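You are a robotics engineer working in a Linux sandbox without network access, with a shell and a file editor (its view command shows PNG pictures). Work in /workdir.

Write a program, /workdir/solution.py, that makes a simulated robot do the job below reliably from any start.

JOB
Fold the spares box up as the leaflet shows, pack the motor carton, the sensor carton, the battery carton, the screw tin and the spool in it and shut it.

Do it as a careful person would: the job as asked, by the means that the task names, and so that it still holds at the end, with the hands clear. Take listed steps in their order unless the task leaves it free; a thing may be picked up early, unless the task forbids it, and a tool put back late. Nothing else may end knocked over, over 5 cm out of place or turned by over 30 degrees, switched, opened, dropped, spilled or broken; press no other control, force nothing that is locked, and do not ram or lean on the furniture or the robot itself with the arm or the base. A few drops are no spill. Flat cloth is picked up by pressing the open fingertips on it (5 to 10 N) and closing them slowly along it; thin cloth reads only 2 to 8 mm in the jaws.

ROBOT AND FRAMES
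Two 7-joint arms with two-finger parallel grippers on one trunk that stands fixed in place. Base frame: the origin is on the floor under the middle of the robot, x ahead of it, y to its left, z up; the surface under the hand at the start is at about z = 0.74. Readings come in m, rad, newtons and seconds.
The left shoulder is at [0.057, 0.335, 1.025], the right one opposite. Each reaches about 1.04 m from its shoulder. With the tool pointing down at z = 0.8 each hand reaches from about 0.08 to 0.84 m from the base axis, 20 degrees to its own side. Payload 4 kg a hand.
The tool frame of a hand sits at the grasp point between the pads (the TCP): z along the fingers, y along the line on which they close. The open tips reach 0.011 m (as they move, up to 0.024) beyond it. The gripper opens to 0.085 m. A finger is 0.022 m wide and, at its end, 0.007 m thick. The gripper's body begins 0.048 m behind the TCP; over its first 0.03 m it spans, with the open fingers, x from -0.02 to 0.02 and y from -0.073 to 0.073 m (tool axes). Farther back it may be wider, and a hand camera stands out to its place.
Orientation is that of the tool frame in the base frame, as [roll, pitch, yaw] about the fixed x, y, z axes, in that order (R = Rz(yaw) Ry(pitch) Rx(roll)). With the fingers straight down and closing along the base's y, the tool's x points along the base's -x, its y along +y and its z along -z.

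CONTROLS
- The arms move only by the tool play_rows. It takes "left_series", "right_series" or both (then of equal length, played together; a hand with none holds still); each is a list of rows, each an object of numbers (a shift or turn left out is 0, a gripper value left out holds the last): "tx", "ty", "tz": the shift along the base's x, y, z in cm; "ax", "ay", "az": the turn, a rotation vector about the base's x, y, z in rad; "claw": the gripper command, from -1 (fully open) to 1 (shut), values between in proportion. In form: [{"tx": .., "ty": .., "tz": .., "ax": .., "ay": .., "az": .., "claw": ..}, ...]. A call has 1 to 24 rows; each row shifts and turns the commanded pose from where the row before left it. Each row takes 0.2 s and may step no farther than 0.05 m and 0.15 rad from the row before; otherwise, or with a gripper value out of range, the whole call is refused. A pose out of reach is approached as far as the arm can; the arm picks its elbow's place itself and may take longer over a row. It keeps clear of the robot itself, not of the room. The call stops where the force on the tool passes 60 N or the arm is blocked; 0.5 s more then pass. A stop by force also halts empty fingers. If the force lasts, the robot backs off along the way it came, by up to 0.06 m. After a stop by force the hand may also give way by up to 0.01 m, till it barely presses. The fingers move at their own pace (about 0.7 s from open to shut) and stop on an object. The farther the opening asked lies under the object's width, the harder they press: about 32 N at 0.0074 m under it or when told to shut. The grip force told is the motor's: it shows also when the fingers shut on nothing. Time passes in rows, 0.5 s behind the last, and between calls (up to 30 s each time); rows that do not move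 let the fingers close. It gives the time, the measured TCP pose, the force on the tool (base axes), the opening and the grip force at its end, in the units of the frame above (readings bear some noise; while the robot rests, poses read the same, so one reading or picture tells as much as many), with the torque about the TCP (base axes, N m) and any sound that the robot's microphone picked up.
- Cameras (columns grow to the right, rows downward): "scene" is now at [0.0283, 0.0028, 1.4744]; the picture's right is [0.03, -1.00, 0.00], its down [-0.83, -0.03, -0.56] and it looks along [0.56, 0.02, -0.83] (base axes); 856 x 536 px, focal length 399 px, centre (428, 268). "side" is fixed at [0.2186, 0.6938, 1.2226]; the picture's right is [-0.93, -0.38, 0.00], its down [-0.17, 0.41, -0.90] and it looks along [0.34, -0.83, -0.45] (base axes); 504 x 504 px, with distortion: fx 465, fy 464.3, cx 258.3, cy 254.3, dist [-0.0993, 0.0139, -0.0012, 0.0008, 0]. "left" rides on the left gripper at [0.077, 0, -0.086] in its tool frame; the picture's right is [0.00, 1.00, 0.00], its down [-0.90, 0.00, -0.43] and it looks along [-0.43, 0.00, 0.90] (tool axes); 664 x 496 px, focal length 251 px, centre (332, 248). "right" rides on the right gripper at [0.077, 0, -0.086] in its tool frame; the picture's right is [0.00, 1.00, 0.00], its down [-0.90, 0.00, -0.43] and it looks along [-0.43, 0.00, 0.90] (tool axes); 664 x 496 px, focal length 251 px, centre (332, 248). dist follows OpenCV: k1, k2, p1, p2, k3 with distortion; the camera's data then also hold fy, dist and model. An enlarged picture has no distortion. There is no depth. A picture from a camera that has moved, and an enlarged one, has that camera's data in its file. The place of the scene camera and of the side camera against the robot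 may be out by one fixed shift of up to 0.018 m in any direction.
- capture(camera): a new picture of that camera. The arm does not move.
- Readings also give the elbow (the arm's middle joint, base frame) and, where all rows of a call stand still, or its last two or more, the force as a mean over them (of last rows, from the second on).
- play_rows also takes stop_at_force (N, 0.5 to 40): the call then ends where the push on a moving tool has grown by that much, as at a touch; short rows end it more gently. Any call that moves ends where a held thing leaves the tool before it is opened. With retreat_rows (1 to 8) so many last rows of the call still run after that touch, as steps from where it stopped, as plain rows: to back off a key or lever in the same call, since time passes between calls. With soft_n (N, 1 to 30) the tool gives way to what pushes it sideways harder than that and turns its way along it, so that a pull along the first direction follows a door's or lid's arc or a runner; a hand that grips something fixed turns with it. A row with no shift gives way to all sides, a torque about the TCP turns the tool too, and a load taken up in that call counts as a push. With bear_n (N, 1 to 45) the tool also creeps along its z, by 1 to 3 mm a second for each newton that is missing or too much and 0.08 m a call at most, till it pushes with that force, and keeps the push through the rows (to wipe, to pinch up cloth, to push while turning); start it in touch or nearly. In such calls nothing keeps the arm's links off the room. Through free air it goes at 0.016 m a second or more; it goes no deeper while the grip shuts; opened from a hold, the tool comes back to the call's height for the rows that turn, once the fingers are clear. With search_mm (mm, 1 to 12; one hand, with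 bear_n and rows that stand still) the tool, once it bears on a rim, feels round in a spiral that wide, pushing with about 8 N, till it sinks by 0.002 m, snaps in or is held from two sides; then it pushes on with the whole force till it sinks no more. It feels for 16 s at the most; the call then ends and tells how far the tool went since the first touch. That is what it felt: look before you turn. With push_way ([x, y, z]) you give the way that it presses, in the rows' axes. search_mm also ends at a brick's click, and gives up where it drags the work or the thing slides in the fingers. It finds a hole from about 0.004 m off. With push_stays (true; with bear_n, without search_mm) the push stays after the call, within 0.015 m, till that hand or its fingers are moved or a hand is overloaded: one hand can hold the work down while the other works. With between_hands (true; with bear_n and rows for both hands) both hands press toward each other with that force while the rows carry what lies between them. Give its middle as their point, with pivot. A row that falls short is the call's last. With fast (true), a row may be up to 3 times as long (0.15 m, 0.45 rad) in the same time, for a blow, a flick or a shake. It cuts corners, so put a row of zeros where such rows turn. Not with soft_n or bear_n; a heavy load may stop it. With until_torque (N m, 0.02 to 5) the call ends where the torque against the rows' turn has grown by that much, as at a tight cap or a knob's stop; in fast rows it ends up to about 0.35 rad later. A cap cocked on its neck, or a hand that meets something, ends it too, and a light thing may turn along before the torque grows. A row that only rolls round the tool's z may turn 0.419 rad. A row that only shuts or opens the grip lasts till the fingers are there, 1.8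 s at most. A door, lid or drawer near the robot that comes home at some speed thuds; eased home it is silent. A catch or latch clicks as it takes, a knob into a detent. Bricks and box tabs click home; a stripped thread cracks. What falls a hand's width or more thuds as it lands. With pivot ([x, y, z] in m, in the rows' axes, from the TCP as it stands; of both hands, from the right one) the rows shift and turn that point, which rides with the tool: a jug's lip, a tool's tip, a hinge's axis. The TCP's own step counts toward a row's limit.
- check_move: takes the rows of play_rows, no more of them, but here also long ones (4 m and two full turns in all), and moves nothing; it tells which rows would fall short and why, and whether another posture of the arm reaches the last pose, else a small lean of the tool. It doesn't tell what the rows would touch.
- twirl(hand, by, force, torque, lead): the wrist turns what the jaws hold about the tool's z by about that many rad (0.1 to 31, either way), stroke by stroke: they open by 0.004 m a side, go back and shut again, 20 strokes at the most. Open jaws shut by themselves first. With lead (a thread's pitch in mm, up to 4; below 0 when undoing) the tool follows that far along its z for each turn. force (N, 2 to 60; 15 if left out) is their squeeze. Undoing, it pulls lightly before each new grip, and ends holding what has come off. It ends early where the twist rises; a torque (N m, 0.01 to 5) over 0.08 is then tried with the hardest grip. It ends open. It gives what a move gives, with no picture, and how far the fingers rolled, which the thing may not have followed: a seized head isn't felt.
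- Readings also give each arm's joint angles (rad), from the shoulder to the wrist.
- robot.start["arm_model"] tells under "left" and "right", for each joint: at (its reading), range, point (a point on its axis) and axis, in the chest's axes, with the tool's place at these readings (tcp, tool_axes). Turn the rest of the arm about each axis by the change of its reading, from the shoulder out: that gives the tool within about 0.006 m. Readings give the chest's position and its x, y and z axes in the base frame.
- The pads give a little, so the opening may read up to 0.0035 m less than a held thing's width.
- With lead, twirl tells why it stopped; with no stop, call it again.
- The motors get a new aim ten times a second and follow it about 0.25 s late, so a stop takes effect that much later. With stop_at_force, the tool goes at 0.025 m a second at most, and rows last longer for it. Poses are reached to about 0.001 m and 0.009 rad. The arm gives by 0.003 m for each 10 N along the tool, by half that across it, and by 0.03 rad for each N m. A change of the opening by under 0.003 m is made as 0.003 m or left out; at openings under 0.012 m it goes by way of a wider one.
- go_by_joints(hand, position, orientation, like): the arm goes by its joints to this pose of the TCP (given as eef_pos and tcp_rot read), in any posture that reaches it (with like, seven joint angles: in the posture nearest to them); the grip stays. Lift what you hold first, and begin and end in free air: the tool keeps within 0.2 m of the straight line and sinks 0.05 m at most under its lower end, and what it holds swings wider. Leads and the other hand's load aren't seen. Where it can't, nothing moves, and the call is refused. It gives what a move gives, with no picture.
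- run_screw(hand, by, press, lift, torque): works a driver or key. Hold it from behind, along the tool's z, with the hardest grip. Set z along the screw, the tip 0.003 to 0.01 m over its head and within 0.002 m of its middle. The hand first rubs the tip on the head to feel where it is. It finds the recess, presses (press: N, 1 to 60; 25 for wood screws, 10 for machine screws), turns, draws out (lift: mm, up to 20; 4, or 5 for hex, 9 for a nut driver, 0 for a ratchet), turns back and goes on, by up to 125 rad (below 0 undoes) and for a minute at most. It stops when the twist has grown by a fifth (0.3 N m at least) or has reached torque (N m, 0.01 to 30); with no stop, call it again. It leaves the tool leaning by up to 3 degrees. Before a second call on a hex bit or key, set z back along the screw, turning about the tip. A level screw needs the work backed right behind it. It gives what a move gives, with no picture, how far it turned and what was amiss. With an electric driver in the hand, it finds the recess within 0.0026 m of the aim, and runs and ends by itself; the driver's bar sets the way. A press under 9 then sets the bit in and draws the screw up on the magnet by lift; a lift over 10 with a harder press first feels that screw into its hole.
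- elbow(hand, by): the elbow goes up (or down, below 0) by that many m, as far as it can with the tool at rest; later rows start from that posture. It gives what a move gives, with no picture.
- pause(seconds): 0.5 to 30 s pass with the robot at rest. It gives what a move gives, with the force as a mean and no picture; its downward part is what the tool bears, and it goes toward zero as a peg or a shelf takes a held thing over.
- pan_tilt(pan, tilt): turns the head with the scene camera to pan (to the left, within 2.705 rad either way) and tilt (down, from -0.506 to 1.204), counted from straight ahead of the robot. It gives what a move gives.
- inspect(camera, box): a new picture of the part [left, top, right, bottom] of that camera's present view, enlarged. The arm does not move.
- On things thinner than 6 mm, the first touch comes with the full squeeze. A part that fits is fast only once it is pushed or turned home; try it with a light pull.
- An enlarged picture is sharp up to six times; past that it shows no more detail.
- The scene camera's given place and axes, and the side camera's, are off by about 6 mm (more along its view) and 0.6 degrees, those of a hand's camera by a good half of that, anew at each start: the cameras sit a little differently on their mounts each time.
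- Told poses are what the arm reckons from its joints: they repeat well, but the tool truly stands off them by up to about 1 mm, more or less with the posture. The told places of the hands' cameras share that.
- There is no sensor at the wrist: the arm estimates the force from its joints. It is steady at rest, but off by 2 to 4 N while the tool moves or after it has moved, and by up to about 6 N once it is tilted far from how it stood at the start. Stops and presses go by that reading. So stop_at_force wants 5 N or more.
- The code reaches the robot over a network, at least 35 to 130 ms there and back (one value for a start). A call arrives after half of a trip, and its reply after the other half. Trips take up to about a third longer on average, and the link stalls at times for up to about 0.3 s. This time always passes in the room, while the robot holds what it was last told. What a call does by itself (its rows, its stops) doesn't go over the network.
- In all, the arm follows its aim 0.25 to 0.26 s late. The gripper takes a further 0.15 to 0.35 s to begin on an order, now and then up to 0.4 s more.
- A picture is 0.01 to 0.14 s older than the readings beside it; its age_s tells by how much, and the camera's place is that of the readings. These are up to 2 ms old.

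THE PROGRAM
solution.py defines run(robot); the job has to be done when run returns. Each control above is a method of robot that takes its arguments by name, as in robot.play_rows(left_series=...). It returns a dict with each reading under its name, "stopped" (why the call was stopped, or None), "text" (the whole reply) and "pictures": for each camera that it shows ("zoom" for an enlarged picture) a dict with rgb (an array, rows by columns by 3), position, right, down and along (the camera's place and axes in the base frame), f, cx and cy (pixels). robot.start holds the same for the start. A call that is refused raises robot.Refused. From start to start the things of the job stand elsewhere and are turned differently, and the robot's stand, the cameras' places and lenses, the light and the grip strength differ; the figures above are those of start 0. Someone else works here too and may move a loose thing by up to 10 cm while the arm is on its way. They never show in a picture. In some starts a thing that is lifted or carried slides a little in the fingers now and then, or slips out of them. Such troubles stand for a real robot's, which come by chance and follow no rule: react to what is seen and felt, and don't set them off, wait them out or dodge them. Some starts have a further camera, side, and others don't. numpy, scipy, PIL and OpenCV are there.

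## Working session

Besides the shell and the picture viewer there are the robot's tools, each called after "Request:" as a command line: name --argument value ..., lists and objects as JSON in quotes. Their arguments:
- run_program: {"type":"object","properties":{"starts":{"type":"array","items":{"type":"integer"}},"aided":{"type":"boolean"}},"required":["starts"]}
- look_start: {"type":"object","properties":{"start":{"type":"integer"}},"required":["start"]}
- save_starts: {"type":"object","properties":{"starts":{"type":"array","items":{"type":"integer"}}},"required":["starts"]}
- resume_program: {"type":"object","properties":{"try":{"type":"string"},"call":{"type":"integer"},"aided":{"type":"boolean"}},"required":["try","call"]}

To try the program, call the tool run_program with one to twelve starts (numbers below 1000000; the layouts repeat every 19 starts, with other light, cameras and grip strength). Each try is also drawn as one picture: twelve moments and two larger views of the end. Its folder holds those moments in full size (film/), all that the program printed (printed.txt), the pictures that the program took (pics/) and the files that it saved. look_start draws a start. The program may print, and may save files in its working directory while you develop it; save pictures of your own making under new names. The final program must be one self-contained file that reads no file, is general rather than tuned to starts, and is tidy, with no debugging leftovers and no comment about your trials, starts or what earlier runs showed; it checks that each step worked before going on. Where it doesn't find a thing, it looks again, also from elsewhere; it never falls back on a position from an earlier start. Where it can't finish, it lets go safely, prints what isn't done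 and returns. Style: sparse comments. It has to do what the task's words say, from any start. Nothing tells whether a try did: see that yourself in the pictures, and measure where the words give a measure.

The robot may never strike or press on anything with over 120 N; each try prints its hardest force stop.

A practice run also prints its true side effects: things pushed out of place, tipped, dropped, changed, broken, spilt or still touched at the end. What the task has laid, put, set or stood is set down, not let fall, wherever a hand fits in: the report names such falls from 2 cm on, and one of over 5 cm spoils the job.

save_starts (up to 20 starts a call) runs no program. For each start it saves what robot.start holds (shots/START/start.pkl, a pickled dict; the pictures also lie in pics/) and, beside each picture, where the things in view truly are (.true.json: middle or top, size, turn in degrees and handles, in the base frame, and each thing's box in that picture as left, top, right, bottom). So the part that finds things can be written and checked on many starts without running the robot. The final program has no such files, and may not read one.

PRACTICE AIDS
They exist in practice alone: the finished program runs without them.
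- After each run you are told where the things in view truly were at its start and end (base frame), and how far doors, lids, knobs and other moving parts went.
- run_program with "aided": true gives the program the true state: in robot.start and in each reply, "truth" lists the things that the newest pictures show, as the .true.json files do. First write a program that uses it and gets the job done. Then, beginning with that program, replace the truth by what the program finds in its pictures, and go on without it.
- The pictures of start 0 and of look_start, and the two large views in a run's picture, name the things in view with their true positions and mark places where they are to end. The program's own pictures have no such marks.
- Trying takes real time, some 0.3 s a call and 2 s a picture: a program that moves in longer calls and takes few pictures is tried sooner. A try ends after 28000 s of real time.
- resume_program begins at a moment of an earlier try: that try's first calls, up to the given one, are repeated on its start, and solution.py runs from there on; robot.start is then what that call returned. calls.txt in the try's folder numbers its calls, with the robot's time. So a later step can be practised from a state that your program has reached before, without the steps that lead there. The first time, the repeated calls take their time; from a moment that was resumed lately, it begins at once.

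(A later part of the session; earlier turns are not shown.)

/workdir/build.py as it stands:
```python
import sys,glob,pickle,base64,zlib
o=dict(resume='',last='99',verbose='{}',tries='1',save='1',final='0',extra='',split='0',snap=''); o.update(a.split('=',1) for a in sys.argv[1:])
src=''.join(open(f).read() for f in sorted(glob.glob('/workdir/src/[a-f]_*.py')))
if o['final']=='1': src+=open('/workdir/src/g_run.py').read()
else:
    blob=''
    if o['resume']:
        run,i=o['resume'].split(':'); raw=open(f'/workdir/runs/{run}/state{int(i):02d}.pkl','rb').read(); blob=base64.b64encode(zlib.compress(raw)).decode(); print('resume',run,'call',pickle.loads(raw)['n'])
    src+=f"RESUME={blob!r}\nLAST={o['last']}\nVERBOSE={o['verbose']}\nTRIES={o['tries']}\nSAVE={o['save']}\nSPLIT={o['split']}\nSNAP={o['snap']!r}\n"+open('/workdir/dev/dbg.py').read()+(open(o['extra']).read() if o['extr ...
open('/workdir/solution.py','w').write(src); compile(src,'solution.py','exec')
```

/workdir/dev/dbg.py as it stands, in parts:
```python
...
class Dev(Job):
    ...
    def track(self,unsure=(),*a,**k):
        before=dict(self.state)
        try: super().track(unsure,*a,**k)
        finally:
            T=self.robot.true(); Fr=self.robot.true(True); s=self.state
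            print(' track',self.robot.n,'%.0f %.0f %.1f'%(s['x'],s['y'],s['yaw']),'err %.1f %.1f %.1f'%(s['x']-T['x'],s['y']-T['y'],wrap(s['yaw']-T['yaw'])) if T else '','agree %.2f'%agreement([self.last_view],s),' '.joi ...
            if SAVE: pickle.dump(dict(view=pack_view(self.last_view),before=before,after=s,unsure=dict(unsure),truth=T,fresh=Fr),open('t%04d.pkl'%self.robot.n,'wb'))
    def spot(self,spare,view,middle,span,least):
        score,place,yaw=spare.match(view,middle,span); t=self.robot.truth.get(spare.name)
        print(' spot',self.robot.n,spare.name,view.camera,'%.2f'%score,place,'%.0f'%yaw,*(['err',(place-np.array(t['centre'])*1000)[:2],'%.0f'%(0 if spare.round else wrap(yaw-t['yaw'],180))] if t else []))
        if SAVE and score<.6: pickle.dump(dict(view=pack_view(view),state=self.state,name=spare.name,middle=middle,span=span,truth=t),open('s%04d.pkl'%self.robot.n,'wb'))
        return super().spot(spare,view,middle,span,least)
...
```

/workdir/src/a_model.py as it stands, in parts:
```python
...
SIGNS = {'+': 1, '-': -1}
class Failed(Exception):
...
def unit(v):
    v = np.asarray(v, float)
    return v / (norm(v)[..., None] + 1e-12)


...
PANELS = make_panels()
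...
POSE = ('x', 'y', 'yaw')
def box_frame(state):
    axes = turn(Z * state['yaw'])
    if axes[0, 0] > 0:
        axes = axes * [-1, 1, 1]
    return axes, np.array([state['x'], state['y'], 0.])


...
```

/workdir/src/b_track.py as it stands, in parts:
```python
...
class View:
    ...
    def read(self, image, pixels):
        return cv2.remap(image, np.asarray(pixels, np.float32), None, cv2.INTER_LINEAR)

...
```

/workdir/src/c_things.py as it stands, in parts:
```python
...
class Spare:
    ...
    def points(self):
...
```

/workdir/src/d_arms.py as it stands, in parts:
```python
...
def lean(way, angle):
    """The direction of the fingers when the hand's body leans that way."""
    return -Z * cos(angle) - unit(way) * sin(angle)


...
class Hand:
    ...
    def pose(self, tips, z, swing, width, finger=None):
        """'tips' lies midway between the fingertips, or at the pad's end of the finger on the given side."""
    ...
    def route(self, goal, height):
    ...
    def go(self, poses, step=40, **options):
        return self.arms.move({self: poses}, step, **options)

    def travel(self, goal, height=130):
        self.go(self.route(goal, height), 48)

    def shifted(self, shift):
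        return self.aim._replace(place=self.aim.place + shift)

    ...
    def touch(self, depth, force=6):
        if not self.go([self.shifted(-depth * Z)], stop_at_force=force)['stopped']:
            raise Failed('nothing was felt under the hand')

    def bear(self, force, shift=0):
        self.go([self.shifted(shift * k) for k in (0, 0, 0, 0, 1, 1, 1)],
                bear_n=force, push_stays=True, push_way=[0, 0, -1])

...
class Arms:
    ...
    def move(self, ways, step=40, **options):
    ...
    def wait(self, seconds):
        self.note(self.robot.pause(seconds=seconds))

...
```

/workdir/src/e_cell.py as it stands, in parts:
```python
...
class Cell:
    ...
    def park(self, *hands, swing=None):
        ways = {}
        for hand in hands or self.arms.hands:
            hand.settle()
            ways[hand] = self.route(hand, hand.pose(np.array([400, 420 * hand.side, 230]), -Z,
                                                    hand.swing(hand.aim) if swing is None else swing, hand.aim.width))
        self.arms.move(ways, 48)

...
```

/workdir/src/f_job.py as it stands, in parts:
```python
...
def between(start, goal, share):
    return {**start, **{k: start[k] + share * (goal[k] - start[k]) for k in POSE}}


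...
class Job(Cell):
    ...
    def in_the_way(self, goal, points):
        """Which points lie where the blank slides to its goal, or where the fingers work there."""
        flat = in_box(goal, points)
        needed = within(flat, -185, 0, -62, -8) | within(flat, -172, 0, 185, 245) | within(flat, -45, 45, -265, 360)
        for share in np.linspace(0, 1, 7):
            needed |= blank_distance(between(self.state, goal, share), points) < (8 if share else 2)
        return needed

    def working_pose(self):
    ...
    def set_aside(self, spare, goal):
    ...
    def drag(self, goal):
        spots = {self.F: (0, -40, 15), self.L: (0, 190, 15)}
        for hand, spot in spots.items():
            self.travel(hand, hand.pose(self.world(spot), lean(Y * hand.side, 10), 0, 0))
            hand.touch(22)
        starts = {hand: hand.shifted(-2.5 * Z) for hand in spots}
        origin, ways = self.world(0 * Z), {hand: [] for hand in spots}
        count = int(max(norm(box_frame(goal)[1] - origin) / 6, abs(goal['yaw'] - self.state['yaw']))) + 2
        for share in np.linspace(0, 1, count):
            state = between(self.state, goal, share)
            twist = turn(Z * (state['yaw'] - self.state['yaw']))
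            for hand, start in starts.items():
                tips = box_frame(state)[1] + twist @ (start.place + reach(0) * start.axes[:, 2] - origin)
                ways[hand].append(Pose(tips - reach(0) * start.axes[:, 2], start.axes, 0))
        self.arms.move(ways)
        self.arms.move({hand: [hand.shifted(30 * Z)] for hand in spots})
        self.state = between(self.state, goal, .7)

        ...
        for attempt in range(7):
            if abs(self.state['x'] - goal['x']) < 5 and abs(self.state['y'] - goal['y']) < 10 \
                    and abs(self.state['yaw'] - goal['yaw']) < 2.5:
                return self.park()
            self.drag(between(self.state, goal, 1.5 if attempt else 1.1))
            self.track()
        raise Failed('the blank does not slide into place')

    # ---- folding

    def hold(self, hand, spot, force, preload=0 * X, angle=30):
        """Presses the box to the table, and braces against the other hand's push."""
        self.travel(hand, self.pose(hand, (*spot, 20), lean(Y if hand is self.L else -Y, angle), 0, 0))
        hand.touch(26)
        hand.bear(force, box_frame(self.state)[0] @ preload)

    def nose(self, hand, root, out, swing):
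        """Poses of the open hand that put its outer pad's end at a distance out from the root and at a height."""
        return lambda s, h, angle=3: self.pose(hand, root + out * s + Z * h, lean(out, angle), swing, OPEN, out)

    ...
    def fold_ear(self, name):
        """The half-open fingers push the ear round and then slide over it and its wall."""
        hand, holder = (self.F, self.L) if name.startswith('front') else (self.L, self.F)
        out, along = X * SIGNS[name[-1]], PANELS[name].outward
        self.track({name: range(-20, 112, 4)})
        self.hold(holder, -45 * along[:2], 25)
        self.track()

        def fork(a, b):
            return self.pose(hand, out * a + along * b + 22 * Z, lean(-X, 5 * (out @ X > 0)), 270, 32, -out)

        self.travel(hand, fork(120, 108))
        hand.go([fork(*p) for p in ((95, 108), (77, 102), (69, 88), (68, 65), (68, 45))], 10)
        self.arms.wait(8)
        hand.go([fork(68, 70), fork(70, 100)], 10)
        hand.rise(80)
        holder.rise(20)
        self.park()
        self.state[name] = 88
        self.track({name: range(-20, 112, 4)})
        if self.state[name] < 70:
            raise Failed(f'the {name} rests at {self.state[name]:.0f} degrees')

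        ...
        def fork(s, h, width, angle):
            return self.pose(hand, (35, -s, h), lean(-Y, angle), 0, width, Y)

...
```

Request:
run_program --starts '[0,6]' --aided true

```text
start 0: the program ran to its end; ended at 147 s after 88 calls; force stops 0; side effects: kit box is still touched; picture: runs/040_start0/film.png
truly, at the start (base frame, m): spares box middle [0.458, 0.016, 0.741], turned 162.0 degrees; motor carton middle [0.679, 0.111, 0.75], turned -84.0 degrees; spares box inside top [0.457, 0.014, 0.743], turned 162.0 degrees; sensor carton middle [0.651, 0.209, 0.749], turned -56.0 degrees; battery carton middle [0.687, -0.002, 0.748], turned -51.0 degrees; screw tin middle [0.704, -0.091, 0.748], turned 114.0 degrees; spool middle [0.623, -0.149, 0.749], turned 150.0 degrees; spares box inner wall middle [0.506, 0.163, 0.741], turned to 0.0 degrees (shut 90.0, open 0.0); spares box wall top middle [0.498, 0.137, 0.741], turned to -0.0 degrees (shut 90.0, open 0.0); spares box front wall middle [0.489, 0.111, 0.741], turned to -0.0 degrees (shut 90.0, open 0.0); spares box right front ear middle [0.38, 0.149, 0.741], turned to -0.0 degrees (shut 90.0, open 0.0); spares box lid middle [0.396, -0.171, 0.741], turned to 0.0 degrees (shut 90.0, open 0.0); spares box left lid wing middle [0.496, -0.207, 0.741], turned to 0.0 degrees (shut 90.0, open 0.0); spares box back wall middle [0.426, -0.08, 0.741], turned to -0.0 degrees (shut 90.0, open 0.0); spares box lid flap middle [0.368, -0.257, 0.741], turned to 0.0 degrees (shut 90.0, open 0.0); spares box left back ear middle [0.536, -0.116, 0.741], turned to 0.0 degrees (shut 90.0, open 0.0)
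truly, at the end (base frame, m): spares box middle [0.451, 0.073, 0.741], turned 179.0 degrees; motor carton middle [0.679, 0.111, 0.75], turned -84.0 degrees; spares box inside top [0.451, 0.072, 0.743], turned 179.0 degrees; sensor carton middle [0.651, 0.209, 0.749], turned -56.0 degrees; battery carton middle [0.687, -0.002, 0.748], turned -51.0 degrees; screw tin middle [0.704, -0.091, 0.748], turned 114.0 degrees; spool middle [0.672, -0.164, 0.749], turned 148.0 degrees; spares box left side middle [0.567, 0.071, 0.742], turned to 0.0 degrees (shut 90.0, open 0.0); spares box back wall middle [0.449, -0.027, 0.742], turned to 0.1 degrees (shut 90.0, open 0.0); spares box left front ear middle [0.569, 0.173, 0.742], turned to 0.0 degrees (shut 90.0, open 0.0); spares box left back ear middle [0.564, -0.029, 0.742], turned to 0.1 degrees (shut 90.0, open 0.0); spares box right back ear middle [0.333, -0.024, 0.742], turned to 0.1 degrees (shut 90.0, open 0.0); spares box front wall middle [0.454, 0.174, 0.742], turned to 0.0 degrees (shut 90.0, open 0.0); spares box right side middle [0.336, 0.076, 0.742], turned to 0.0 degrees (shut 90.0, open 0.0); spares box lid middle [0.447, -0.123, 0.742], turned to -0.1 degrees (shut 90.0, open 0.0); spares box wall top middle [0.454, 0.202, 0.742], turned to -0.0 degrees (shut 90.0, open 0.0)
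truly, parts that move: spares box inner wall turns from 90 (shut) to 0 (open) degrees: 0 at the start, 0 to 0 on the way, -0 at the end; spares box wall top turns from 90 (shut) to 0 (open) degrees: -0 at the start, -0 to -0 on the way, -0 at the end; spares box front wall turns from 90 (shut) to 0 (open) degrees: -0 at the start, -0 to -0 on the way, 0 at the end; spares box right front ear turns from 90 (shut) to 0 (open) degrees: -0 at the start, -0 to -0 on the way, 0 at the end; spares box lid turns from 90 (shut) to 0 (open) degrees: 0 at the start, -0.2 to 0 on the way, -0.1 at the end; spares box left lid wing turns from 90 (shut) to 0 (open) degrees: 0 at the start, 0 to 0 on the way, 0 at the end; spares box back wall turns from 90 (shut) to 0 (open) degrees: -0 at the start, -0 to 0.1 on the way, 0.1 at the end; spares box lid flap turns from 90 (shut) to 0 (open) degrees: 0 at the start, 0 to 0 on the way, 0 at the end
STEP 0 find the blank and the spares call 0
STEP 1 make room call 38
 track 39 458 16 162.0 err -0.1 0.0 -0.0 agree 0.89 
 spot 40 spool scene 0.96 [ 623.2 -148.2    0. ] 0 err [0.2 0.8] 0
 spot 41 spool scene 0.96 [ 623.2 -148.1    0. ] 0 err [0.2 0.9] 0
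 spot 44 spool right 0.77 [ 624.6 -150.2    0. ] 0 err [ 1.6 -1.2] 0
 spot 57 spool right 0.72 [ 673.2 -164.9    0. ] 0 err [ 1.2 -0.9] 0
 track 65 453 66 174.2 err 0.3 0.2 0.2 agree 0.82 
 track 72 448 71 177.8 err -0.7 0.3 -0.2 agree 0.83 
 track 79 447 71 178.7 err 0.0 0.7 0.7 agree 0.84 
STEP 2 fold a side wall call 80
 track 81 447 71 178.7 err 0.0 0.7 0.7 agree 0.88 
 track 85 449 72 178.9 err 0.0 0.3 -0.1 agree 0.87 
FAILED 88 fold a side wall nothing was felt under the hand
END 2 call 88 x=451 y=73 ya=179 in=-0 to=-0 fr=0 fe+=0 li=-0 wi-=0 ba=0 fl=0 be-=0 si+=0 be+=0 wi+=0 si-=0 fe-=0

start 6: the program ran to its end; ended at 166 s after 90 calls; force stops 0; side effects: none; picture: runs/040_start6/film.png
truly, at the start (base frame, m): spares box middle [0.462, 0.166, 0.741], turned 155.0 degrees; motor carton middle [0.696, 0.207, 0.75], turned -146.0 degrees; spares box inside top [0.461, 0.165, 0.743], turned 155.0 degrees; sensor carton middle [0.651, 0.087, 0.749], turned 83.0 degrees; battery carton middle [0.651, 0.005, 0.748], turned 98.0 degrees; screw tin middle [0.709, 0.028, 0.748], turned -99.0 degrees; spool middle [0.639, -0.131, 0.749], turned 13.0 degrees; spares box inner wall middle [0.528, 0.307, 0.741], turned to -0.0 degrees (shut 90.0, open 0.0); spares box wall top middle [0.517, 0.282, 0.741], turned to -0.0 degrees (shut 90.0, open 0.0); spares box front wall middle [0.505, 0.258, 0.741], turned to -0.0 degrees (shut 90.0, open 0.0); spares box right front ear middle [0.401, 0.308, 0.741], turned to -0.0 degrees (shut 90.0, open 0.0); spares box left front ear middle [0.61, 0.21, 0.741], turned to -0.0 degrees (shut 90.0, open 0.0); alcohol bottle middle [0.453, -0.258, 0.786], turned -90.0 degrees; flux bottle middle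 [0.392, -0.258, 0.772], turned -90.0 degrees; glue remover bottle middle [0.515, -0.258, 0.777], turned -90.0 degrees; lens fluid bottle middle [0.335, -0.258, 0.781], turned -90.0 degrees
truly, at the end (base frame, m): spares box middle [0.448, 0.17, 0.742], turned 178.0 degrees; motor carton middle [0.696, 0.207, 0.75], turned -146.0 degrees; spares box inside top [0.448, 0.168, 0.743], turned 178.0 degrees; sensor carton middle [0.651, 0.087, 0.749], turned 83.0 degrees; battery carton middle [0.651, 0.005, 0.748], turned 98.0 degrees; screw tin middle [0.709, 0.028, 0.748], turned -99.0 degrees; spool middle [0.639, -0.131, 0.749], turned 13.0 degrees; spares box lid middle [0.442, -0.026, 0.742], turned to 0.0 degrees (shut 90.0, open 0.0); spares box front wall middle [0.452, 0.271, 0.742], turned to 0.0 degrees (shut 90.0, open 0.0); spares box wall top middle [0.453, 0.298, 0.742], turned to -0.0 degrees (shut 90.0, open 0.0); spares box lid flap middle [0.438, -0.117, 0.742], turned to 0.0 degrees (shut 90.0, open 0.0); spares box back wall middle [0.445, 0.069, 0.742], turned to -0.0 degrees (shut 90.0, open 0.0); spares box right lid wing middle [0.336, -0.026, 0.742], turned to 0.0 degrees (shut 90.0, open 0.0); spares box left lid wing middle [0.547, -0.033, 0.742], turned to 0.0 degrees (shut 90.0, open 0.0); spares box right side middle [0.333, 0.174, 0.742], turned to 0.0 degrees (shut 90.0, open 0.0); spares box inner wall middle [0.454, 0.325, 0.742], turned to -0.0 degrees (shut 90.0, open 0.0)
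truly, parts that move: spares box inner wall turns from 90 (shut) to 0 (open) degrees: -0 at the start, -0 to -0 on the way, -0 at the end; spares box wall top turns from 90 (shut) to 0 (open) degrees: -0 at the start, -0 to -0 on the way, -0 at the end; spares box front wall turns from 90 (shut) to 0 (open) degrees: -0 at the start, -0 to -0 on the way, 0 at the end; spares box right front ear turns from 90 (shut) to 0 (open) degrees: -0 at the start, -0 to -0 on the way, 0 at the end; spares box left front ear turns from 90 (shut) to 0 (open) degrees: -0 at the start, -0 to -0 on the way, 0 at the end; spares box right side turns from 90 (shut) to 0 (open) degrees: 0 at the start, 0 to 0 on the way, 0 at the end; spares box right back ear turns from 90 (shut) to 0 (open) degrees: 0 at the start, 0 to 0 on the way, 0 at the end; spares box back wall turns from 90 (shut) to 0 (open) degrees: -0 at the start, -0 to -0 on the way, -0 at the end
STEP 0 find the blank and the spares call 0
STEP 1 make room call 39
 track 40 463 167 154.6 err 0.7 0.8 -0.4 agree 0.89 
 track 48 461 169 167.6 err 0.4 0.4 -0.4 agree 0.83 
 track 55 455 171 175.5 err 0.9 0.5 -0.5 agree 0.83 
 track 62 453 171 176.7 err 0.8 0.2 -0.3 agree 0.84 
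 track 69 451 171 177.3 err 0.8 0.5 0.3 agree 0.85 
 track 76 451 170 177.5 err 0.5 0.3 -0.5 agree 0.84 
 track 83 450 170 177.7 err 0.7 0.3 -0.3 agree 0.84 
 track 90 449 170 177.8 err 1.0 0.3 -0.2 agree 0.84 
FAILED 90 make room the blank does not slide into place
END 1 call 90 x=448 y=170 ya=178 in=-0 to=-0 fr=0 fe+=0 fe-=0 si+=0 be+=0 ba=-0 wi+=0 li=0 be-=0 wi-=0 fl=0 si-=0
```

```bash
cd /workdir && python3 - <<'E'
s=open('src/d_arms.py').read()
s=s.replace("self.go([self.shifted(-depth * Z)], stop_at_force=force)","self.go([self.shifted(-(depth + 8) * Z)], stop_at_force=force)")
open('src/d_arms.py','w').write(s)
s=open('src/f_job.py').read()
s=s.replace("starts = {hand: hand.shifted(-2.5 * Z) for hand in spots}","self.arms.move({hand: [hand.aim] * 5 for hand in spots}, bear_n=12, push_way=[0, 0, -1])\n        starts = {hand: hand.aim for hand in spots}")
s=s.replace("        self.arms.move(ways)\n        self.arms.move({hand: [hand.shifted(30","        self.arms.move(ways, bear_n=12, push_way=[0, 0, -1])\n        self.arms.move({hand: [hand.shifted(30")
open('src/f_job.py','w').write(s)
E
python3 build.py resume=040_start6:1 last=1 verbose="{1:['lid']}"
```

```text
resume 040_start6 call 39
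```

Request:
resume_program --try "040_start6" --call 39 --aided true

```text
start 6: the program ran to its end; ended at 147 s after 35 calls; force stops 0; side effects: none; picture: runs/041_start6/film.png
truly, at the start (base frame, m): spares box middle [0.462, 0.166, 0.741], turned 155.0 degrees; motor carton middle [0.696, 0.207, 0.75], turned -146.0 degrees; spares box inside top [0.461, 0.165, 0.743], turned 155.0 degrees; sensor carton middle [0.651, 0.087, 0.749], turned 83.0 degrees; battery carton middle [0.651, 0.005, 0.748], turned 98.0 degrees; screw tin middle [0.709, 0.028, 0.748], turned -99.0 degrees; spool middle [0.639, -0.131, 0.749], turned 13.0 degrees; spares box inner wall middle [0.528, 0.307, 0.741], turned to -0.0 degrees (shut 90.0, open 0.0); spares box wall top middle [0.517, 0.282, 0.741], turned to -0.0 degrees (shut 90.0, open 0.0); spares box front wall middle [0.505, 0.258, 0.741], turned to -0.0 degrees (shut 90.0, open 0.0); spares box right front ear middle [0.401, 0.308, 0.741], turned to -0.0 degrees (shut 90.0, open 0.0); spares box left front ear middle [0.61, 0.21, 0.741], turned to -0.0 degrees (shut 90.0, open 0.0); alcohol bottle middle [0.453, -0.258, 0.786], turned -90.0 degrees; flux bottle middle [0.392, -0.258, 0.772], turned -90.0 degrees; glue remover bottle middle [0.515, -0.258, 0.777], turned -90.0 degrees; lens fluid bottle middle [0.335, -0.258, 0.781], turned -90.0 degrees
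truly, at the end (base frame, m): spares box middle [0.446, 0.17, 0.742], turned 178.0 degrees; motor carton middle [0.696, 0.207, 0.75], turned -146.0 degrees; spares box inside top [0.446, 0.168, 0.743], turned 178.0 degrees; sensor carton middle [0.651, 0.087, 0.749], turned 83.0 degrees; battery carton middle [0.651, 0.005, 0.748], turned 98.0 degrees; screw tin middle [0.709, 0.028, 0.748], turned -99.0 degrees; spool middle [0.639, -0.131, 0.749], turned 13.0 degrees; cleaning caddy middle [0.42, -0.45, 0.754], turned -90.0 degrees; alcohol bottle middle [0.453, -0.258, 0.786], turned -90.0 degrees; spares box inner wall middle [0.45, 0.325, 0.742], turned to -0.0 degrees (shut 90.0, open 0.0); flux bottle middle [0.392, -0.258, 0.772], turned -90.0 degrees; lens fluid bottle middle [0.335, -0.258, 0.781], turned -90.0 degrees; spares box wall top middle [0.449, 0.298, 0.742], turned to -0.0 degrees (shut 90.0, open 0.0); glue remover bottle middle [0.515, -0.258, 0.777], turned -90.0 degrees; spares box front wall middle [0.449, 0.271, 0.742], turned to 0.0 degrees (shut 90.0, open 0.0); spares box right front ear middle [0.333, 0.276, 0.742], turned to 0.0 degrees (shut 90.0, open 0.0)
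truly, parts that move: spares box inner wall turns from 90 (shut) to 0 (open) degrees: -0 at the start, -0 to -0 on the way, -0 at the end; spares box wall top turns from 90 (shut) to 0 (open) degrees: -0 at the start, -0 to -0 on the way, -0 at the end; spares box front wall turns from 90 (shut) to 0 (open) degrees: -0 at the start, -0 to -0 on the way, 0 at the end; spares box right front ear turns from 90 (shut) to 0 (open) degrees: -0 at the start, -0 to -0 on the way, 0 at the end; spares box left front ear turns from 90 (shut) to 0 (open) degrees: -0 at the start, -0 to -0 on the way, 0 at the end; spares box right side turns from 90 (shut) to 0 (open) degrees: 0 at the start, 0 to 0 on the way, 0 at the end; spares box right back ear turns from 90 (shut) to 0 (open) degrees: 0 at the start, 0 to 0 on the way, 0 at the end; spares box back wall turns from 90 (shut) to 0 (open) degrees: -0 at the start, -0 to -0 on the way, -0 at the end
w0 [0 0 1] L [ -2 189  16] w0 [2 1 0] li=0 box 0 1
   . 44 F [  1 -39   4] w0 [1 0 0] L [ -2 190   4] w0 [2 4 1] li=0 box 0 1
   . 45 F [  1 -40   3] w0 [ 3  0 11] L [ -1 190   3] w0 [ 3  8 13] li=0 box 0 1
   . 46 F [ 28 -33   3] w0 [-6 -1 12] L [-53 178   4] w0 [ 5  5 10] li=0 box 5 1
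   . 47 F [ 35 -30   3] w0 [-5 -2 10] L [-65 172   4] w0 [ 6  5 12] li=0 box 6 0
   . 48 F [ 41 -29  26] w0 [ 0  1 -1] L [-68 174  27] w0 [-1  0  0] li=0 box 6 1
 track 49 457 169 165.7 err 0.2 0.9 -0.3 agree 0.83 
   . 50 F [  6 -39   9] w0 [ 2 -1 -1] L [-39 184  28] w0 [2 0 0] li=0 box 0 1
   . 51 F [  6 -39   4] w0 [2 0 0] L [-39 184  27] w0 [2 0 0] li=0 box 0 1
   . 52 F [  6 -39   4] w0 [2 0 0] L [ -1 191   9] w0 [2 0 0] li=-0 box 0 1
   . 53 F [  6 -39   4] w0 [1 0 0] L [ -1 192   4] w0 [3 1 2] li=0 box 0 1
   . 54 F [  6 -39   3] w0 [ 4  0 13] L [ -1 192   4] w0 [ 6  5 11] li=0 box 0 1
   . 55 F [ 35 -31   3] w0 [-6 -2 12] L [-46 181   4] w0 [ 8  3 13] li=0 box 5 0
   . 56 F [ 42 -30  27] w0 [ 1  0 -2] L [-50 182  29] w0 [0 2 0] li=-0 box 6 0
 track 57 451 170 174.4 err 0.5 0.1 -0.6 agree 0.83 
   . 58 F [  6 -39   9] w0 [1 0 0] L [-28 188  28] w0 [ 1  0 -1] li=-0 box 0 0
   . 59 F [  7 -39   3] w0 [ 1 -1  1] L [-28 188  28] w0 [ 1 -1 -1] li=-0 box 0 0
   . 60 F [  7 -39   3] w0 [1 0 0] L [ -4 191  10] w0 [1 1 1] li=0 box 0 0
   . 61 F [  7 -39   3] w0 [ 1 -1  0] L [ -3 191   4] w0 [1 1 3] li=0 box 0 0
   . 62 F [  7 -39   3] w0 [ 3 -2 11] L [ -3 191   4] w0 [ 3  2 12] li=0 box 0 0
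   . 63 F [ 19 -38   3] w0 [-6 -4 13] L [-16 189   4] w0 [ 7  0 13] li=0 box 3 0
   . 64 F [ 26 -36  27] w0 [ 1  0 -1] L [-18 191  29] w0 [ 1  2 -1] li=0 box 3 0
 track 65 448 170 177.4 err 0.2 0.2 -0.6 agree 0.83 
   . 66 F [  7 -39   9] w0 [0 0 0] L [-11 191  29] w0 [3 1 0] li=0 box 0 0
   . 67 F [  7 -39   3] w0 [0 0 1] L [-11 191  29] w0 [2 1 0] li=-0 box 0 0
   . 68 F [  7 -39   3] w0 [0 0 1] L [ -2 191  10] w0 [ 2 -1  1] li=-0 box 0 0
   . 69 F [  7 -39   4] w0 [0 0 0] L [ -3 192   4] w0 [3 3 2] li=0 box 0 0
   . 70 F [  7 -39   3] w0 [ 2 -1 12] L [ -3 192   4] w0 [ 4  6 12] li=0 box 0 0
   . 71 F [ 11 -38   3] w0 [-8 -2 11] L [ -5 191   4] w0 [ 6  5 11] li=0 box 1 0
   . 72 F [ 18 -37  26] w0 [1 0 0] L [ -7 192  29] w0 [2 2 1] li=0 box 2 0
 track 73 446 171 178.3 err 0.4 0.6 0.3 agree 0.84 
   . 74 F [  54 -249  230] w0 [ 0  0 -1] L [ 29 591 230] w0 [2 0 2] li=0 box 0 1
END 2 call 74 x=446 y=170 ya=178 in=-0 to=-0 fr=0 fe+=0 fe-=0 si+=0 be+=0 ba=-0 wi+=0 li=0 be-=0 wi-=0 fl=0 si-=0
```

```bash
cd /workdir && python3 - <<'E'
s=open('src/f_job.py').read()
old=s[s.index("        self.arms.move(ways, bear_n=12"):s.index("    # ---- folding")]
new='''        for hand, way in ways.items():
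            way.append(way[-1]._replace(place=way[-1].place + 6 * unit(way[-1].place - way[0].place)))
        self.arms.move(ways, bear_n=12, push_way=[0, 0, -1])
        self.arms.move({hand: [hand.shifted(30 * Z)] for hand in spots})
        self.state = between(self.state, goal, .6)

    def make_room(self):
        self.track()
        goal = self.working_pose()
        for spare in self.spares:
            if self.in_the_way(goal, spare.points()).any():
                self.set_aside(spare, goal)
        for attempt in range(8):
            if all(abs(self.state[k] - goal[k]) < limit * (1 + attempt / 6) for k, limit in zip(POSE, (4, 8, 2))):
                return self.park()
            self.drag(between(self.state, goal, 1.4 if attempt else 1.2))
            self.track()
        raise Failed('the blank does not slide into place')

'''
s=s.replace(old,new)
open('src/f_job.py','w').write(s)
E
python3 build.py last=4 verbose="{4:['front ear-','side-']}" split=2 snap=scene
```

```text
(no output)
```

Request:
run_program --starts '[6]' --aided true

```text
start 6: the program ran to its end; ended at 253 s after 137 calls; force stops 0; side effects: none; picture: runs/042_start6/film.png
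truly, at the start (base frame, m): spares box middle [0.462, 0.166, 0.741], turned 155.0 degrees; motor carton middle [0.696, 0.207, 0.75], turned -146.0 degrees; spares box inside top [0.461, 0.165, 0.743], turned 155.0 degrees; sensor carton middle [0.651, 0.087, 0.749], turned 83.0 degrees; battery carton middle [0.651, 0.005, 0.748], turned 98.0 degrees; screw tin middle [0.709, 0.028, 0.748], turned -99.0 degrees; spool middle [0.639, -0.131, 0.749], turned 13.0 degrees; spares box inner wall middle [0.528, 0.307, 0.741], turned to -0.0 degrees (shut 90.0, open 0.0); spares box wall top middle [0.517, 0.282, 0.741], turned to -0.0 degrees (shut 90.0, open 0.0); spares box front wall middle [0.505, 0.258, 0.741], turned to -0.0 degrees (shut 90.0, open 0.0); spares box right front ear middle [0.401, 0.308, 0.741], turned to -0.0 degrees (shut 90.0, open 0.0); spares box left front ear middle [0.61, 0.21, 0.741], turned to -0.0 degrees (shut 90.0, open 0.0); alcohol bottle middle [0.453, -0.258, 0.786], turned -90.0 degrees; flux bottle middle [0.392, -0.258, 0.772], turned -90.0 degrees; glue remover bottle middle [0.515, -0.258, 0.777], turned -90.0 degrees; lens fluid bottle middle [0.335, -0.258, 0.781], turned -90.0 degrees
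truly, at the end (base frame, m): spares box middle [0.446, 0.174, 0.742], turned -180.0 degrees; motor carton middle [0.696, 0.207, 0.75], turned -146.0 degrees; spares box inside top [0.446, 0.172, 0.743], turned -180.0 degrees; sensor carton middle [0.651, 0.087, 0.749], turned 83.0 degrees; battery carton middle [0.651, 0.005, 0.748], turned 98.0 degrees; screw tin middle [0.709, 0.028, 0.748], turned -99.0 degrees; spool middle [0.639, -0.131, 0.749], turned 13.0 degrees; cleaning caddy middle [0.42, -0.45, 0.754], turned -90.0 degrees; spares box inner wall middle [0.445, 0.329, 0.742], turned to 0.8 degrees (shut 90.0, open 0.0); alcohol bottle middle [0.453, -0.258, 0.786], turned -90.0 degrees; spares box right front ear middle [0.347, 0.276, 0.765], turned to -8.7 degrees (shut 90.0, open 0.0); flux bottle middle [0.392, -0.258, 0.772], turned -90.0 degrees; lens fluid bottle middle [0.335, -0.258, 0.781], turned -90.0 degrees; spares box wall top middle [0.445, 0.302, 0.742], turned to 0.3 degrees (shut 90.0, open 0.0); spares box front wall middle [0.445, 0.275, 0.742], turned to 0.0 degrees (shut 90.0, open 0.0); glue remover bottle middle [0.515, -0.258, 0.777], turned -90.0 degrees
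truly, parts that move: spares box inner wall turns from 90 (shut) to 0 (open) degrees: -0 at the start, -0 to 2.9 on the way, 0.8 at the end; spares box wall top turns from 90 (shut) to 0 (open) degrees: -0 at the start, -0 to 1.8 on the way, 0.3 at the end; spares box front wall turns from 90 (shut) to 0 (open) degrees: -0 at the start, -6.3 to 0.1 on the way, 0 at the end; spares box right front ear turns from 90 (shut) to 0 (open) degrees: -0 at the start, -21.9 to -0 on the way, -8.7 at the end; spares box left front ear turns from 90 (shut) to 0 (open) degrees: -0 at the start, -14.8 to 16.5 on the way, 1.5 at the end; spares box right side turns from 90 (shut) to 0 (open) degrees: 0 at the start, 0 to 143.9 on the way, 85.3 at the end; spares box right back ear turns from 90 (shut) to 0 (open) degrees: 0 at the start, -21.8 to 0.1 on the way, -8.7 at the end; spares box back wall turns from 90 (shut) to 0 (open) degrees: -0 at the start, -0 to 1.6 on the way, 0 at the end
rr 0.1 0.2 -0.6 agree 0.88 
 track 71 448 174 179.5 err 0.4 0.7 -0.5 agree 0.85 
 track 78 447 176 180.8 err 0.5 0.8 -0.2 agree 0.86 si-=24(25)
 track 83 449 172 180.9 err 0.1 0.4 -0.1 agree 0.85 si-=84(84)
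STEP 3 fold a side wall call 83
 track 84 449 172 180.8 err 0.0 0.4 -0.2 agree 0.86 
 track 88 450 173 180.9 err 0.7 0.1 -0.1 agree 0.86 
 track 94 453 175 179.7 err 0.4 0.6 -0.3 agree 0.81 si+=21(21)
 track 99 447 173 179.7 err 0.7 0.5 -0.3 agree 0.63 si+=87(85)
STEP 4 fold an ear call 99
 track 100 446 173 179.7 err 0.3 0.4 -0.3 agree 0.64 fe-=-20(~-1)
   . 101 F [ 90 -37 102] w85 [0 0 0] L [ 3 46 16] w0 [-1 -2  1] fe-=-1 si-=84 box 1 0
   . 103 F [ 90 -37 102] w85 [0 0 0] L [ 2 46  6] w0 [-1 -2  2] fe-=-1 si-=84 box 1 0
   . 105 F [ 90 -37 103] w85 [0 0 0] L [ 2 46  4] w0 [ 4  4 25] fe-=-1 si-=84 box 1 0
 track 107 446 174 179.7 err 0.9 0.7 -0.3 agree 0.64 
   . 108 F [-136 -108   23] w32 [ 0  1 -1] L [ 1 46  4] w0 [ 4  4 25] fe-=-1 si-=84 box -0 -0
   . 110 F [-119 -108   23] w32 [-1  0 -2] L [ 1 45  4] w0 [ 3  4 25] fe-=7 si-=90 box -0 -0
   . 112 F [-103 -108   24] w32 [-3 -1 -1] L [ 1 45  5] w0 [ 4  4 25] fe-=16 si-=104 box -0 -0
   . 114 F [-92 -99  24] w33 [-4 -4 -1] L [ 1 45  5] w0 [ 4  5 26] fe-=15 si-=116 box -0 -0
   . 116 F [-84 -80  23] w33 [-2 -1 -1] L [ 1 45  4] w0 [ 4  4 24] fe-=0 si-=130 box -0 -0
   . 118 F [-85 -65  23] w33 [-2 -2  1] L [ 1 45  4] w0 [ 4  4 24] fe-=-0 si-=134 box -0 -0
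   . 120 F [-84 -46  23] w33 [-3 -3  1] L [ 1 45  4] w0 [ 4  4 24] fe-=-1 si-=135 box -0 -0
   . 122 F [-84 -46  23] w33 [-3 -3  1] L [ 1 45  4] w0 [ 4  3 24] fe-=-1 si-=135 box -0 -0
   . 123 F [-85 -60  24] w33 [-2  1  1] L [ 1 45  4] w0 [ 4  3 24] fe-=-0 si-=134 box -0 -0
   . 125 F [-85 -76  24] w33 [-2  1  1] L [ 1 45  4] w0 [ 4  3 24] fe-=-0 si-=134 box -0 -0
   . 127 F [-86 -91  24] w32 [-2  1  2] L [ 1 45  4] w0 [ 4  3 23] fe-=-0 si-=134 box -0 -0
   . 129 F [-86 -99  23] w32 [-3  2  1] L [ 1 45  4] w0 [ 4  3 23] fe-=-0 si-=134 box -0 -0
   . 131 F [ -85 -100  103] w32 [ 0  0 -3] L [ 1 44  4] w0 [ 4  3 24] fe-=2 si-=84 box -0 -1
   . 133 F [ -86 -100  103] w32 [ 0  0 -2] L [ 2 47 10] w0 [ 1 -1  1] fe-=2 si-=84 box -0 -0
   . 135 F [  47 -246  230] w32 [1 1 0] L [ 43 593 231] w0 [2 0 0] fe-=2 si-=84 box -0 -0
 track 137 446 175 180.0 err 0.2 0.6 -0.0 agree 0.70 fe-=1(~2)
FAILED 137 fold an ear the front ear- rests at 1 degrees
END 4 call 137 x=446 y=174 ya=-180 in=1 to=0 fr=0 fe+=-9 fe-=2 si+=85 be+=-9 ba=0 wi+=0 li=-0 be-=-1 wi-=0 fl=0 si-=84
```

```bash
cd /workdir && python3 - <<'E'
s=open('src/f_job.py').read()
old=s[s.index("        def fork(a, b):\n            return self.pose(hand, out * a"):s.index("        self.arms.wait(8)\n        hand.go([fork(68, 70)")]
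new='''        def fork(a, b, width=32):
            return self.pose(hand, out * a + along * b + 11 * Z, lean(-X, 5 * near), 270, width, -out)

        self.travel(hand, fork(122 + 8 * near, 108, 14))
        hand.go([fork(*p) for p in ((106, 108, 14), (95, 108, 24), (77, 102), (69, 88), (68, 65), (68, 45))], 10)
'''
s=s.replace(old,new).replace("out, along = X * SIGNS[name[-1]], PANELS[name].outward\n","out, along, near = X * SIGNS[name[-1]], PANELS[name].outward, name[-1] == '+'\n")
open('src/f_job.py','w').write(s)
E
python3 build.py resume=042_start6:4 last=7 verbose="{4:['front ear-','side-'],5:['front ear+','side+']}" split=3
```

```text
resume 042_start6 call 99
```

Request:
resume_program --try "042_start6" --call 99 --aided true

```text
start 6: the program ran to its end; ended at 248 s after 18 calls; force stops 0; side effects: none; picture: runs/043_start6/film.png
truly, at the start (base frame, m): spares box middle [0.462, 0.166, 0.741], turned 155.0 degrees; motor carton middle [0.696, 0.207, 0.75], turned -146.0 degrees; spares box inside top [0.461, 0.165, 0.743], turned 155.0 degrees; sensor carton middle [0.651, 0.087, 0.749], turned 83.0 degrees; battery carton middle [0.651, 0.005, 0.748], turned 98.0 degrees; screw tin middle [0.709, 0.028, 0.748], turned -99.0 degrees; spool middle [0.639, -0.131, 0.749], turned 13.0 degrees; spares box inner wall middle [0.528, 0.307, 0.741], turned to -0.0 degrees (shut 90.0, open 0.0); spares box wall top middle [0.517, 0.282, 0.741], turned to -0.0 degrees (shut 90.0, open 0.0); spares box front wall middle [0.505, 0.258, 0.741], turned to -0.0 degrees (shut 90.0, open 0.0); spares box right front ear middle [0.401, 0.308, 0.741], turned to -0.0 degrees (shut 90.0, open 0.0); spares box left front ear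 middle [0.61, 0.21, 0.741], turned to -0.0 degrees (shut 90.0, open 0.0); alcohol bottle middle [0.453, -0.258, 0.786], turned -90.0 degrees; flux bottle middle [0.392, -0.258, 0.772], turned -90.0 degrees; glue remover bottle middle [0.515, -0.258, 0.777], turned -90.0 degrees; lens fluid bottle middle [0.335, -0.258, 0.781], turned -90.0 degrees
truly, at the end (base frame, m): spares box middle [0.427, 0.148, 0.742], turned -178.0 degrees; motor carton middle [0.696, 0.207, 0.75], turned -146.0 degrees; spares box inside top [0.427, 0.146, 0.743], turned -178.0 degrees; sensor carton middle [0.651, 0.087, 0.749], turned 83.0 degrees; battery carton middle [0.651, 0.005, 0.748], turned 98.0 degrees; screw tin middle [0.709, 0.028, 0.748], turned -99.0 degrees; spool middle [0.639, -0.131, 0.749], turned 13.0 degrees; cleaning caddy middle [0.42, -0.45, 0.754], turned -90.0 degrees; alcohol bottle middle [0.453, -0.258, 0.786], turned -90.0 degrees; spares box inner wall middle [0.421, 0.303, 0.743], turned to 1.4 degrees (shut 90.0, open 0.0); flux bottle middle [0.392, -0.258, 0.772], turned -90.0 degrees; lens fluid bottle middle [0.335, -0.258, 0.781], turned -90.0 degrees; spares box wall top middle [0.422, 0.276, 0.742], turned to 1.4 degrees (shut 90.0, open 0.0); glue remover bottle middle [0.515, -0.258, 0.777], turned -90.0 degrees; spares box right front ear middle [0.325, 0.246, 0.765], turned to -8.7 degrees (shut 90.0, open 0.0); spares box left front ear middle [0.509, 0.252, 0.766], turned to 17.0 degrees (shut 90.0, open 0.0)
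truly, parts that move: spares box inner wall turns from 90 (shut) to 0 (open) degrees: -0 at the start, -0 to 1.5 on the way, 1.4 at the end; spares box wall top turns from 90 (shut) to 0 (open) degrees: -0 at the start, -0 to 5.8 on the way, 1.4 at the end; spares box front wall turns from 90 (shut) to 0 (open) degrees: -0 at the start, -9.6 to 0.1 on the way, 0 at the end; spares box right front ear turns from 90 (shut) to 0 (open) degrees: -0 at the start, -21.9 to -0 on the way, -8.7 at the end; spares box left front ear turns from 90 (shut) to 0 (open) degrees: -0 at the start, -14.8 to 33.8 on the way, 17 at the end; spares box right side turns from 90 (shut) to 0 (open) degrees: 0 at the start, 0 to 143.9 on the way, 85.1 at the end; spares box right back ear turns from 90 (shut) to 0 (open) degrees: 0 at the start, -21.8 to 0.1 on the way, -8.7 at the end; spares box back wall turns from 90 (shut) to 0 (open) degrees: -0 at the start, -0 to 2.3 on the way, 0 at the end
STEP 4 fold an ear call 99
 track 100 446 173 179.7 err 0.5 0.4 -0.3 agree 0.64 fe-=-20(~-1)
   . 101 F [ 90 -37 102] w85 [-1  0  0] L [ 3 46 15] w0 [-2 -1  2] fe-=-1 si-=84 box 1 0
   . 102 F [ 90 -37 102] w85 [-1  0  0] L [ 3 46  6] w0 [0 1 1] fe-=-1 si-=84 box 1 0
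   . 103 F [ 90 -36 103] w85 [-1  0  0] L [ 2 45  4] w0 [ 4  4 25] fe-=-1 si-=84 box 1 -1
 track 104 446 174 179.8 err 0.9 -0.0 -0.2 agree 0.63 
   . 105 F [-129 -108   11] w14 [ 0  1 -1] L [ 1 46  4] w0 [ 4  4 25] fe-=-1 si-=84 box -0 -0
   . 106 F [-107 -107   11] w24 [-1  0 -1] L [ 1 45  4] w0 [ 4  4 25] fe-=21 si-=93 box -0 -0
   . 107 F [ -95 -105   15] w32 [ -7 -13   4] L [ 1 45  5] w0 [ 4  5 29] fe-=33 si-=104 box 1 -0
   . 108 F [-92 -89  16] w32 [-10 -20   3] L [ 3 51  6] w0 [ 9 15 26] fe-=34 si-=106 box 5 11
   . 109 F [-91 -60  15] w32 [ -9 -21   4] L [ 2 51  7] w0 [ 6 12 23] fe-=34 si-=105 box 14 30
   . 110 F [-91 -59  15] w32 [ -9 -20   4] L [ 2 50  6] w0 [ 6 14 25] fe-=34 si-=105 box 14 31
   . 111 F [-87 -71  12] w31 [-6 -1  0] L [ 5 44  5] w0 [ 7  2 23] fe-=33 si-=96 box 19 26
   . 112 F [-85 -92  11] w32 [ 0  0 -1] L [ 5 44  4] w0 [ 6  1 23] fe-=22 si-=92 box 19 26
   . 113 F [-86 -99  12] w32 [ 0 -1  0] L [ 5 44  4] w0 [ 7  2 24] fe-=20 si-=89 box 19 26
   . 114 F [-86 -99  92] w32 [ 0  0 -2] L [ 5 44  4] w0 [ 6  1 24] fe-=17 si-=84 box 19 26
   . 115 F [-86 -99  91] w32 [ 0  0 -2] L [ 3 47 11] w0 [-1 -1  0] fe-=17 si-=84 box 19 26
   . 116 F [  47 -246  230] w32 [0 1 0] L [ 42 594 230] w0 [2 0 1] fe-=17 si-=84 box 19 26
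 track 117 446 174 179.8 err 18.9 26.0 -2.2 agree 0.03 fe-=88(17)
FAILED 117 fold an ear the box is not where it was
END 4 call 117 x=427 y=148 ya=-178 in=1 to=1 fr=0 fe+=-9 fe-=17 si+=85 be+=-9 ba=0 wi+=0 li=-0 be-=-1 wi-=0 fl=0 si-=84
```

```bash
cd /workdir && cat runs/043_start6/printed.txt | head -60
```

```text
STEP 4 fold an ear call 99
 track 100 446 173 179.7 err 0.5 0.4 -0.3 agree 0.64 fe-=-20(~-1)
   . 101 F [ 90 -37 102] w85 [-1  0  0] L [ 3 46 15] w0 [-2 -1  2] fe-=-1 si-=84 box 1 0
   . 102 F [ 90 -37 102] w85 [-1  0  0] L [ 3 46  6] w0 [0 1 1] fe-=-1 si-=84 box 1 0
   . 103 F [ 90 -36 103] w85 [-1  0  0] L [ 2 45  4] w0 [ 4  4 25] fe-=-1 si-=84 box 1 -1
 track 104 446 174 179.8 err 0.9 -0.0 -0.2 agree 0.63 
   . 105 F [-129 -108   11] w14 [ 0  1 -1] L [ 1 46  4] w0 [ 4  4 25] fe-=-1 si-=84 box -0 -0
   . 106 F [-107 -107   11] w24 [-1  0 -1] L [ 1 45  4] w0 [ 4  4 25] fe-=21 si-=93 box -0 -0
   . 107 F [ -95 -105   15] w32 [ -7 -13   4] L [ 1 45  5] w0 [ 4  5 29] fe-=33 si-=104 box 1 -0
   . 108 F [-92 -89  16] w32 [-10 -20   3] L [ 3 51  6] w0 [ 9 15 26] fe-=34 si-=106 box 5 11
   . 109 F [-91 -60  15] w32 [ -9 -21   4] L [ 2 51  7] w0 [ 6 12 23] fe-=34 si-=105 box 14 30
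   . 110 F [-91 -59  15] w32 [ -9 -20   4] L [ 2 50  6] w0 [ 6 14 25] fe-=34 si-=105 box 14 31
   . 111 F [-87 -71  12] w31 [-6 -1  0] L [ 5 44  5] w0 [ 7  2 23] fe-=33 si-=96 box 19 26
   . 112 F [-85 -92  11] w32 [ 0  0 -1] L [ 5 44  4] w0 [ 6  1 23] fe-=22 si-=92 box 19 26
   . 113 F [-86 -99  12] w32 [ 0 -1  0] L [ 5 44  4] w0 [ 7  2 24] fe-=20 si-=89 box 19 26
   . 114 F [-86 -99  92] w32 [ 0  0 -2] L [ 5 44  4] w0 [ 6  1 24] fe-=17 si-=84 box 19 26
   . 115 F [-86 -99  91] w32 [ 0  0 -2] L [ 3 47 11] w0 [-1 -1  0] fe-=17 si-=84 box 19 26
   . 116 F [  47 -246  230] w32 [0 1 0] L [ 42 594 230] w0 [2 0 1] fe-=17 si-=84 box 19 26
 track 117 446 174 179.8 err 18.9 26.0 -2.2 agree 0.03 fe-=88(17)
FAILED 117 fold an ear the box is not where it was
END 4 call 117 x=427 y=148 ya=-178 in=1 to=1 fr=0 fe+=-9 fe-=17 si+=85 be+=-9 ba=0 wi+=0 li=-0 be-=-1 wi-=0 fl=0 si-=84
```

```bash
cd /workdir && python3 - <<'E'
s=open('src/f_job.py').read()
old=s[s.index("    def hold(self"):s.index("    def nose(self")]
new='''    def hold(self, hand, spot, force, preload=0 * X, angle=30):
        """Presses the box to the table, and braces against the other hand's push."""
        z = lean(Y if hand is self.L else -Y, angle)
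        above, low = (self.pose(hand, (x, spot[1], 16), z, 0, 0) for x in (np.clip(spot[0], -65, 65), spot[0]))
        hand.go(self.route(hand, above) + [low], 48)
        hand.touch(20)
        hand.bear(force, box_frame(self.state)[0] @ preload)

'''
s=s.replace(old,new)
s=s.replace("        self.track({name: range(-20, 112, 4)})\n        self.hold(holder, -45 * along[:2], 25)","        self.track({name: range(-20, 112, 4)} if self.tried[name] else ())\n        self.tried[name] += 1\n        self.hold(holder, 79 * out - 10 * along, 25)")
open('src/f_job.py','w').write(s)
E
python3 build.py resume=042_start6:4 last=7 verbose="{4:['front ear-','side-'],5:['front ear+','side+']}" split=3
```

```text
resume 042_start6 call 99
```

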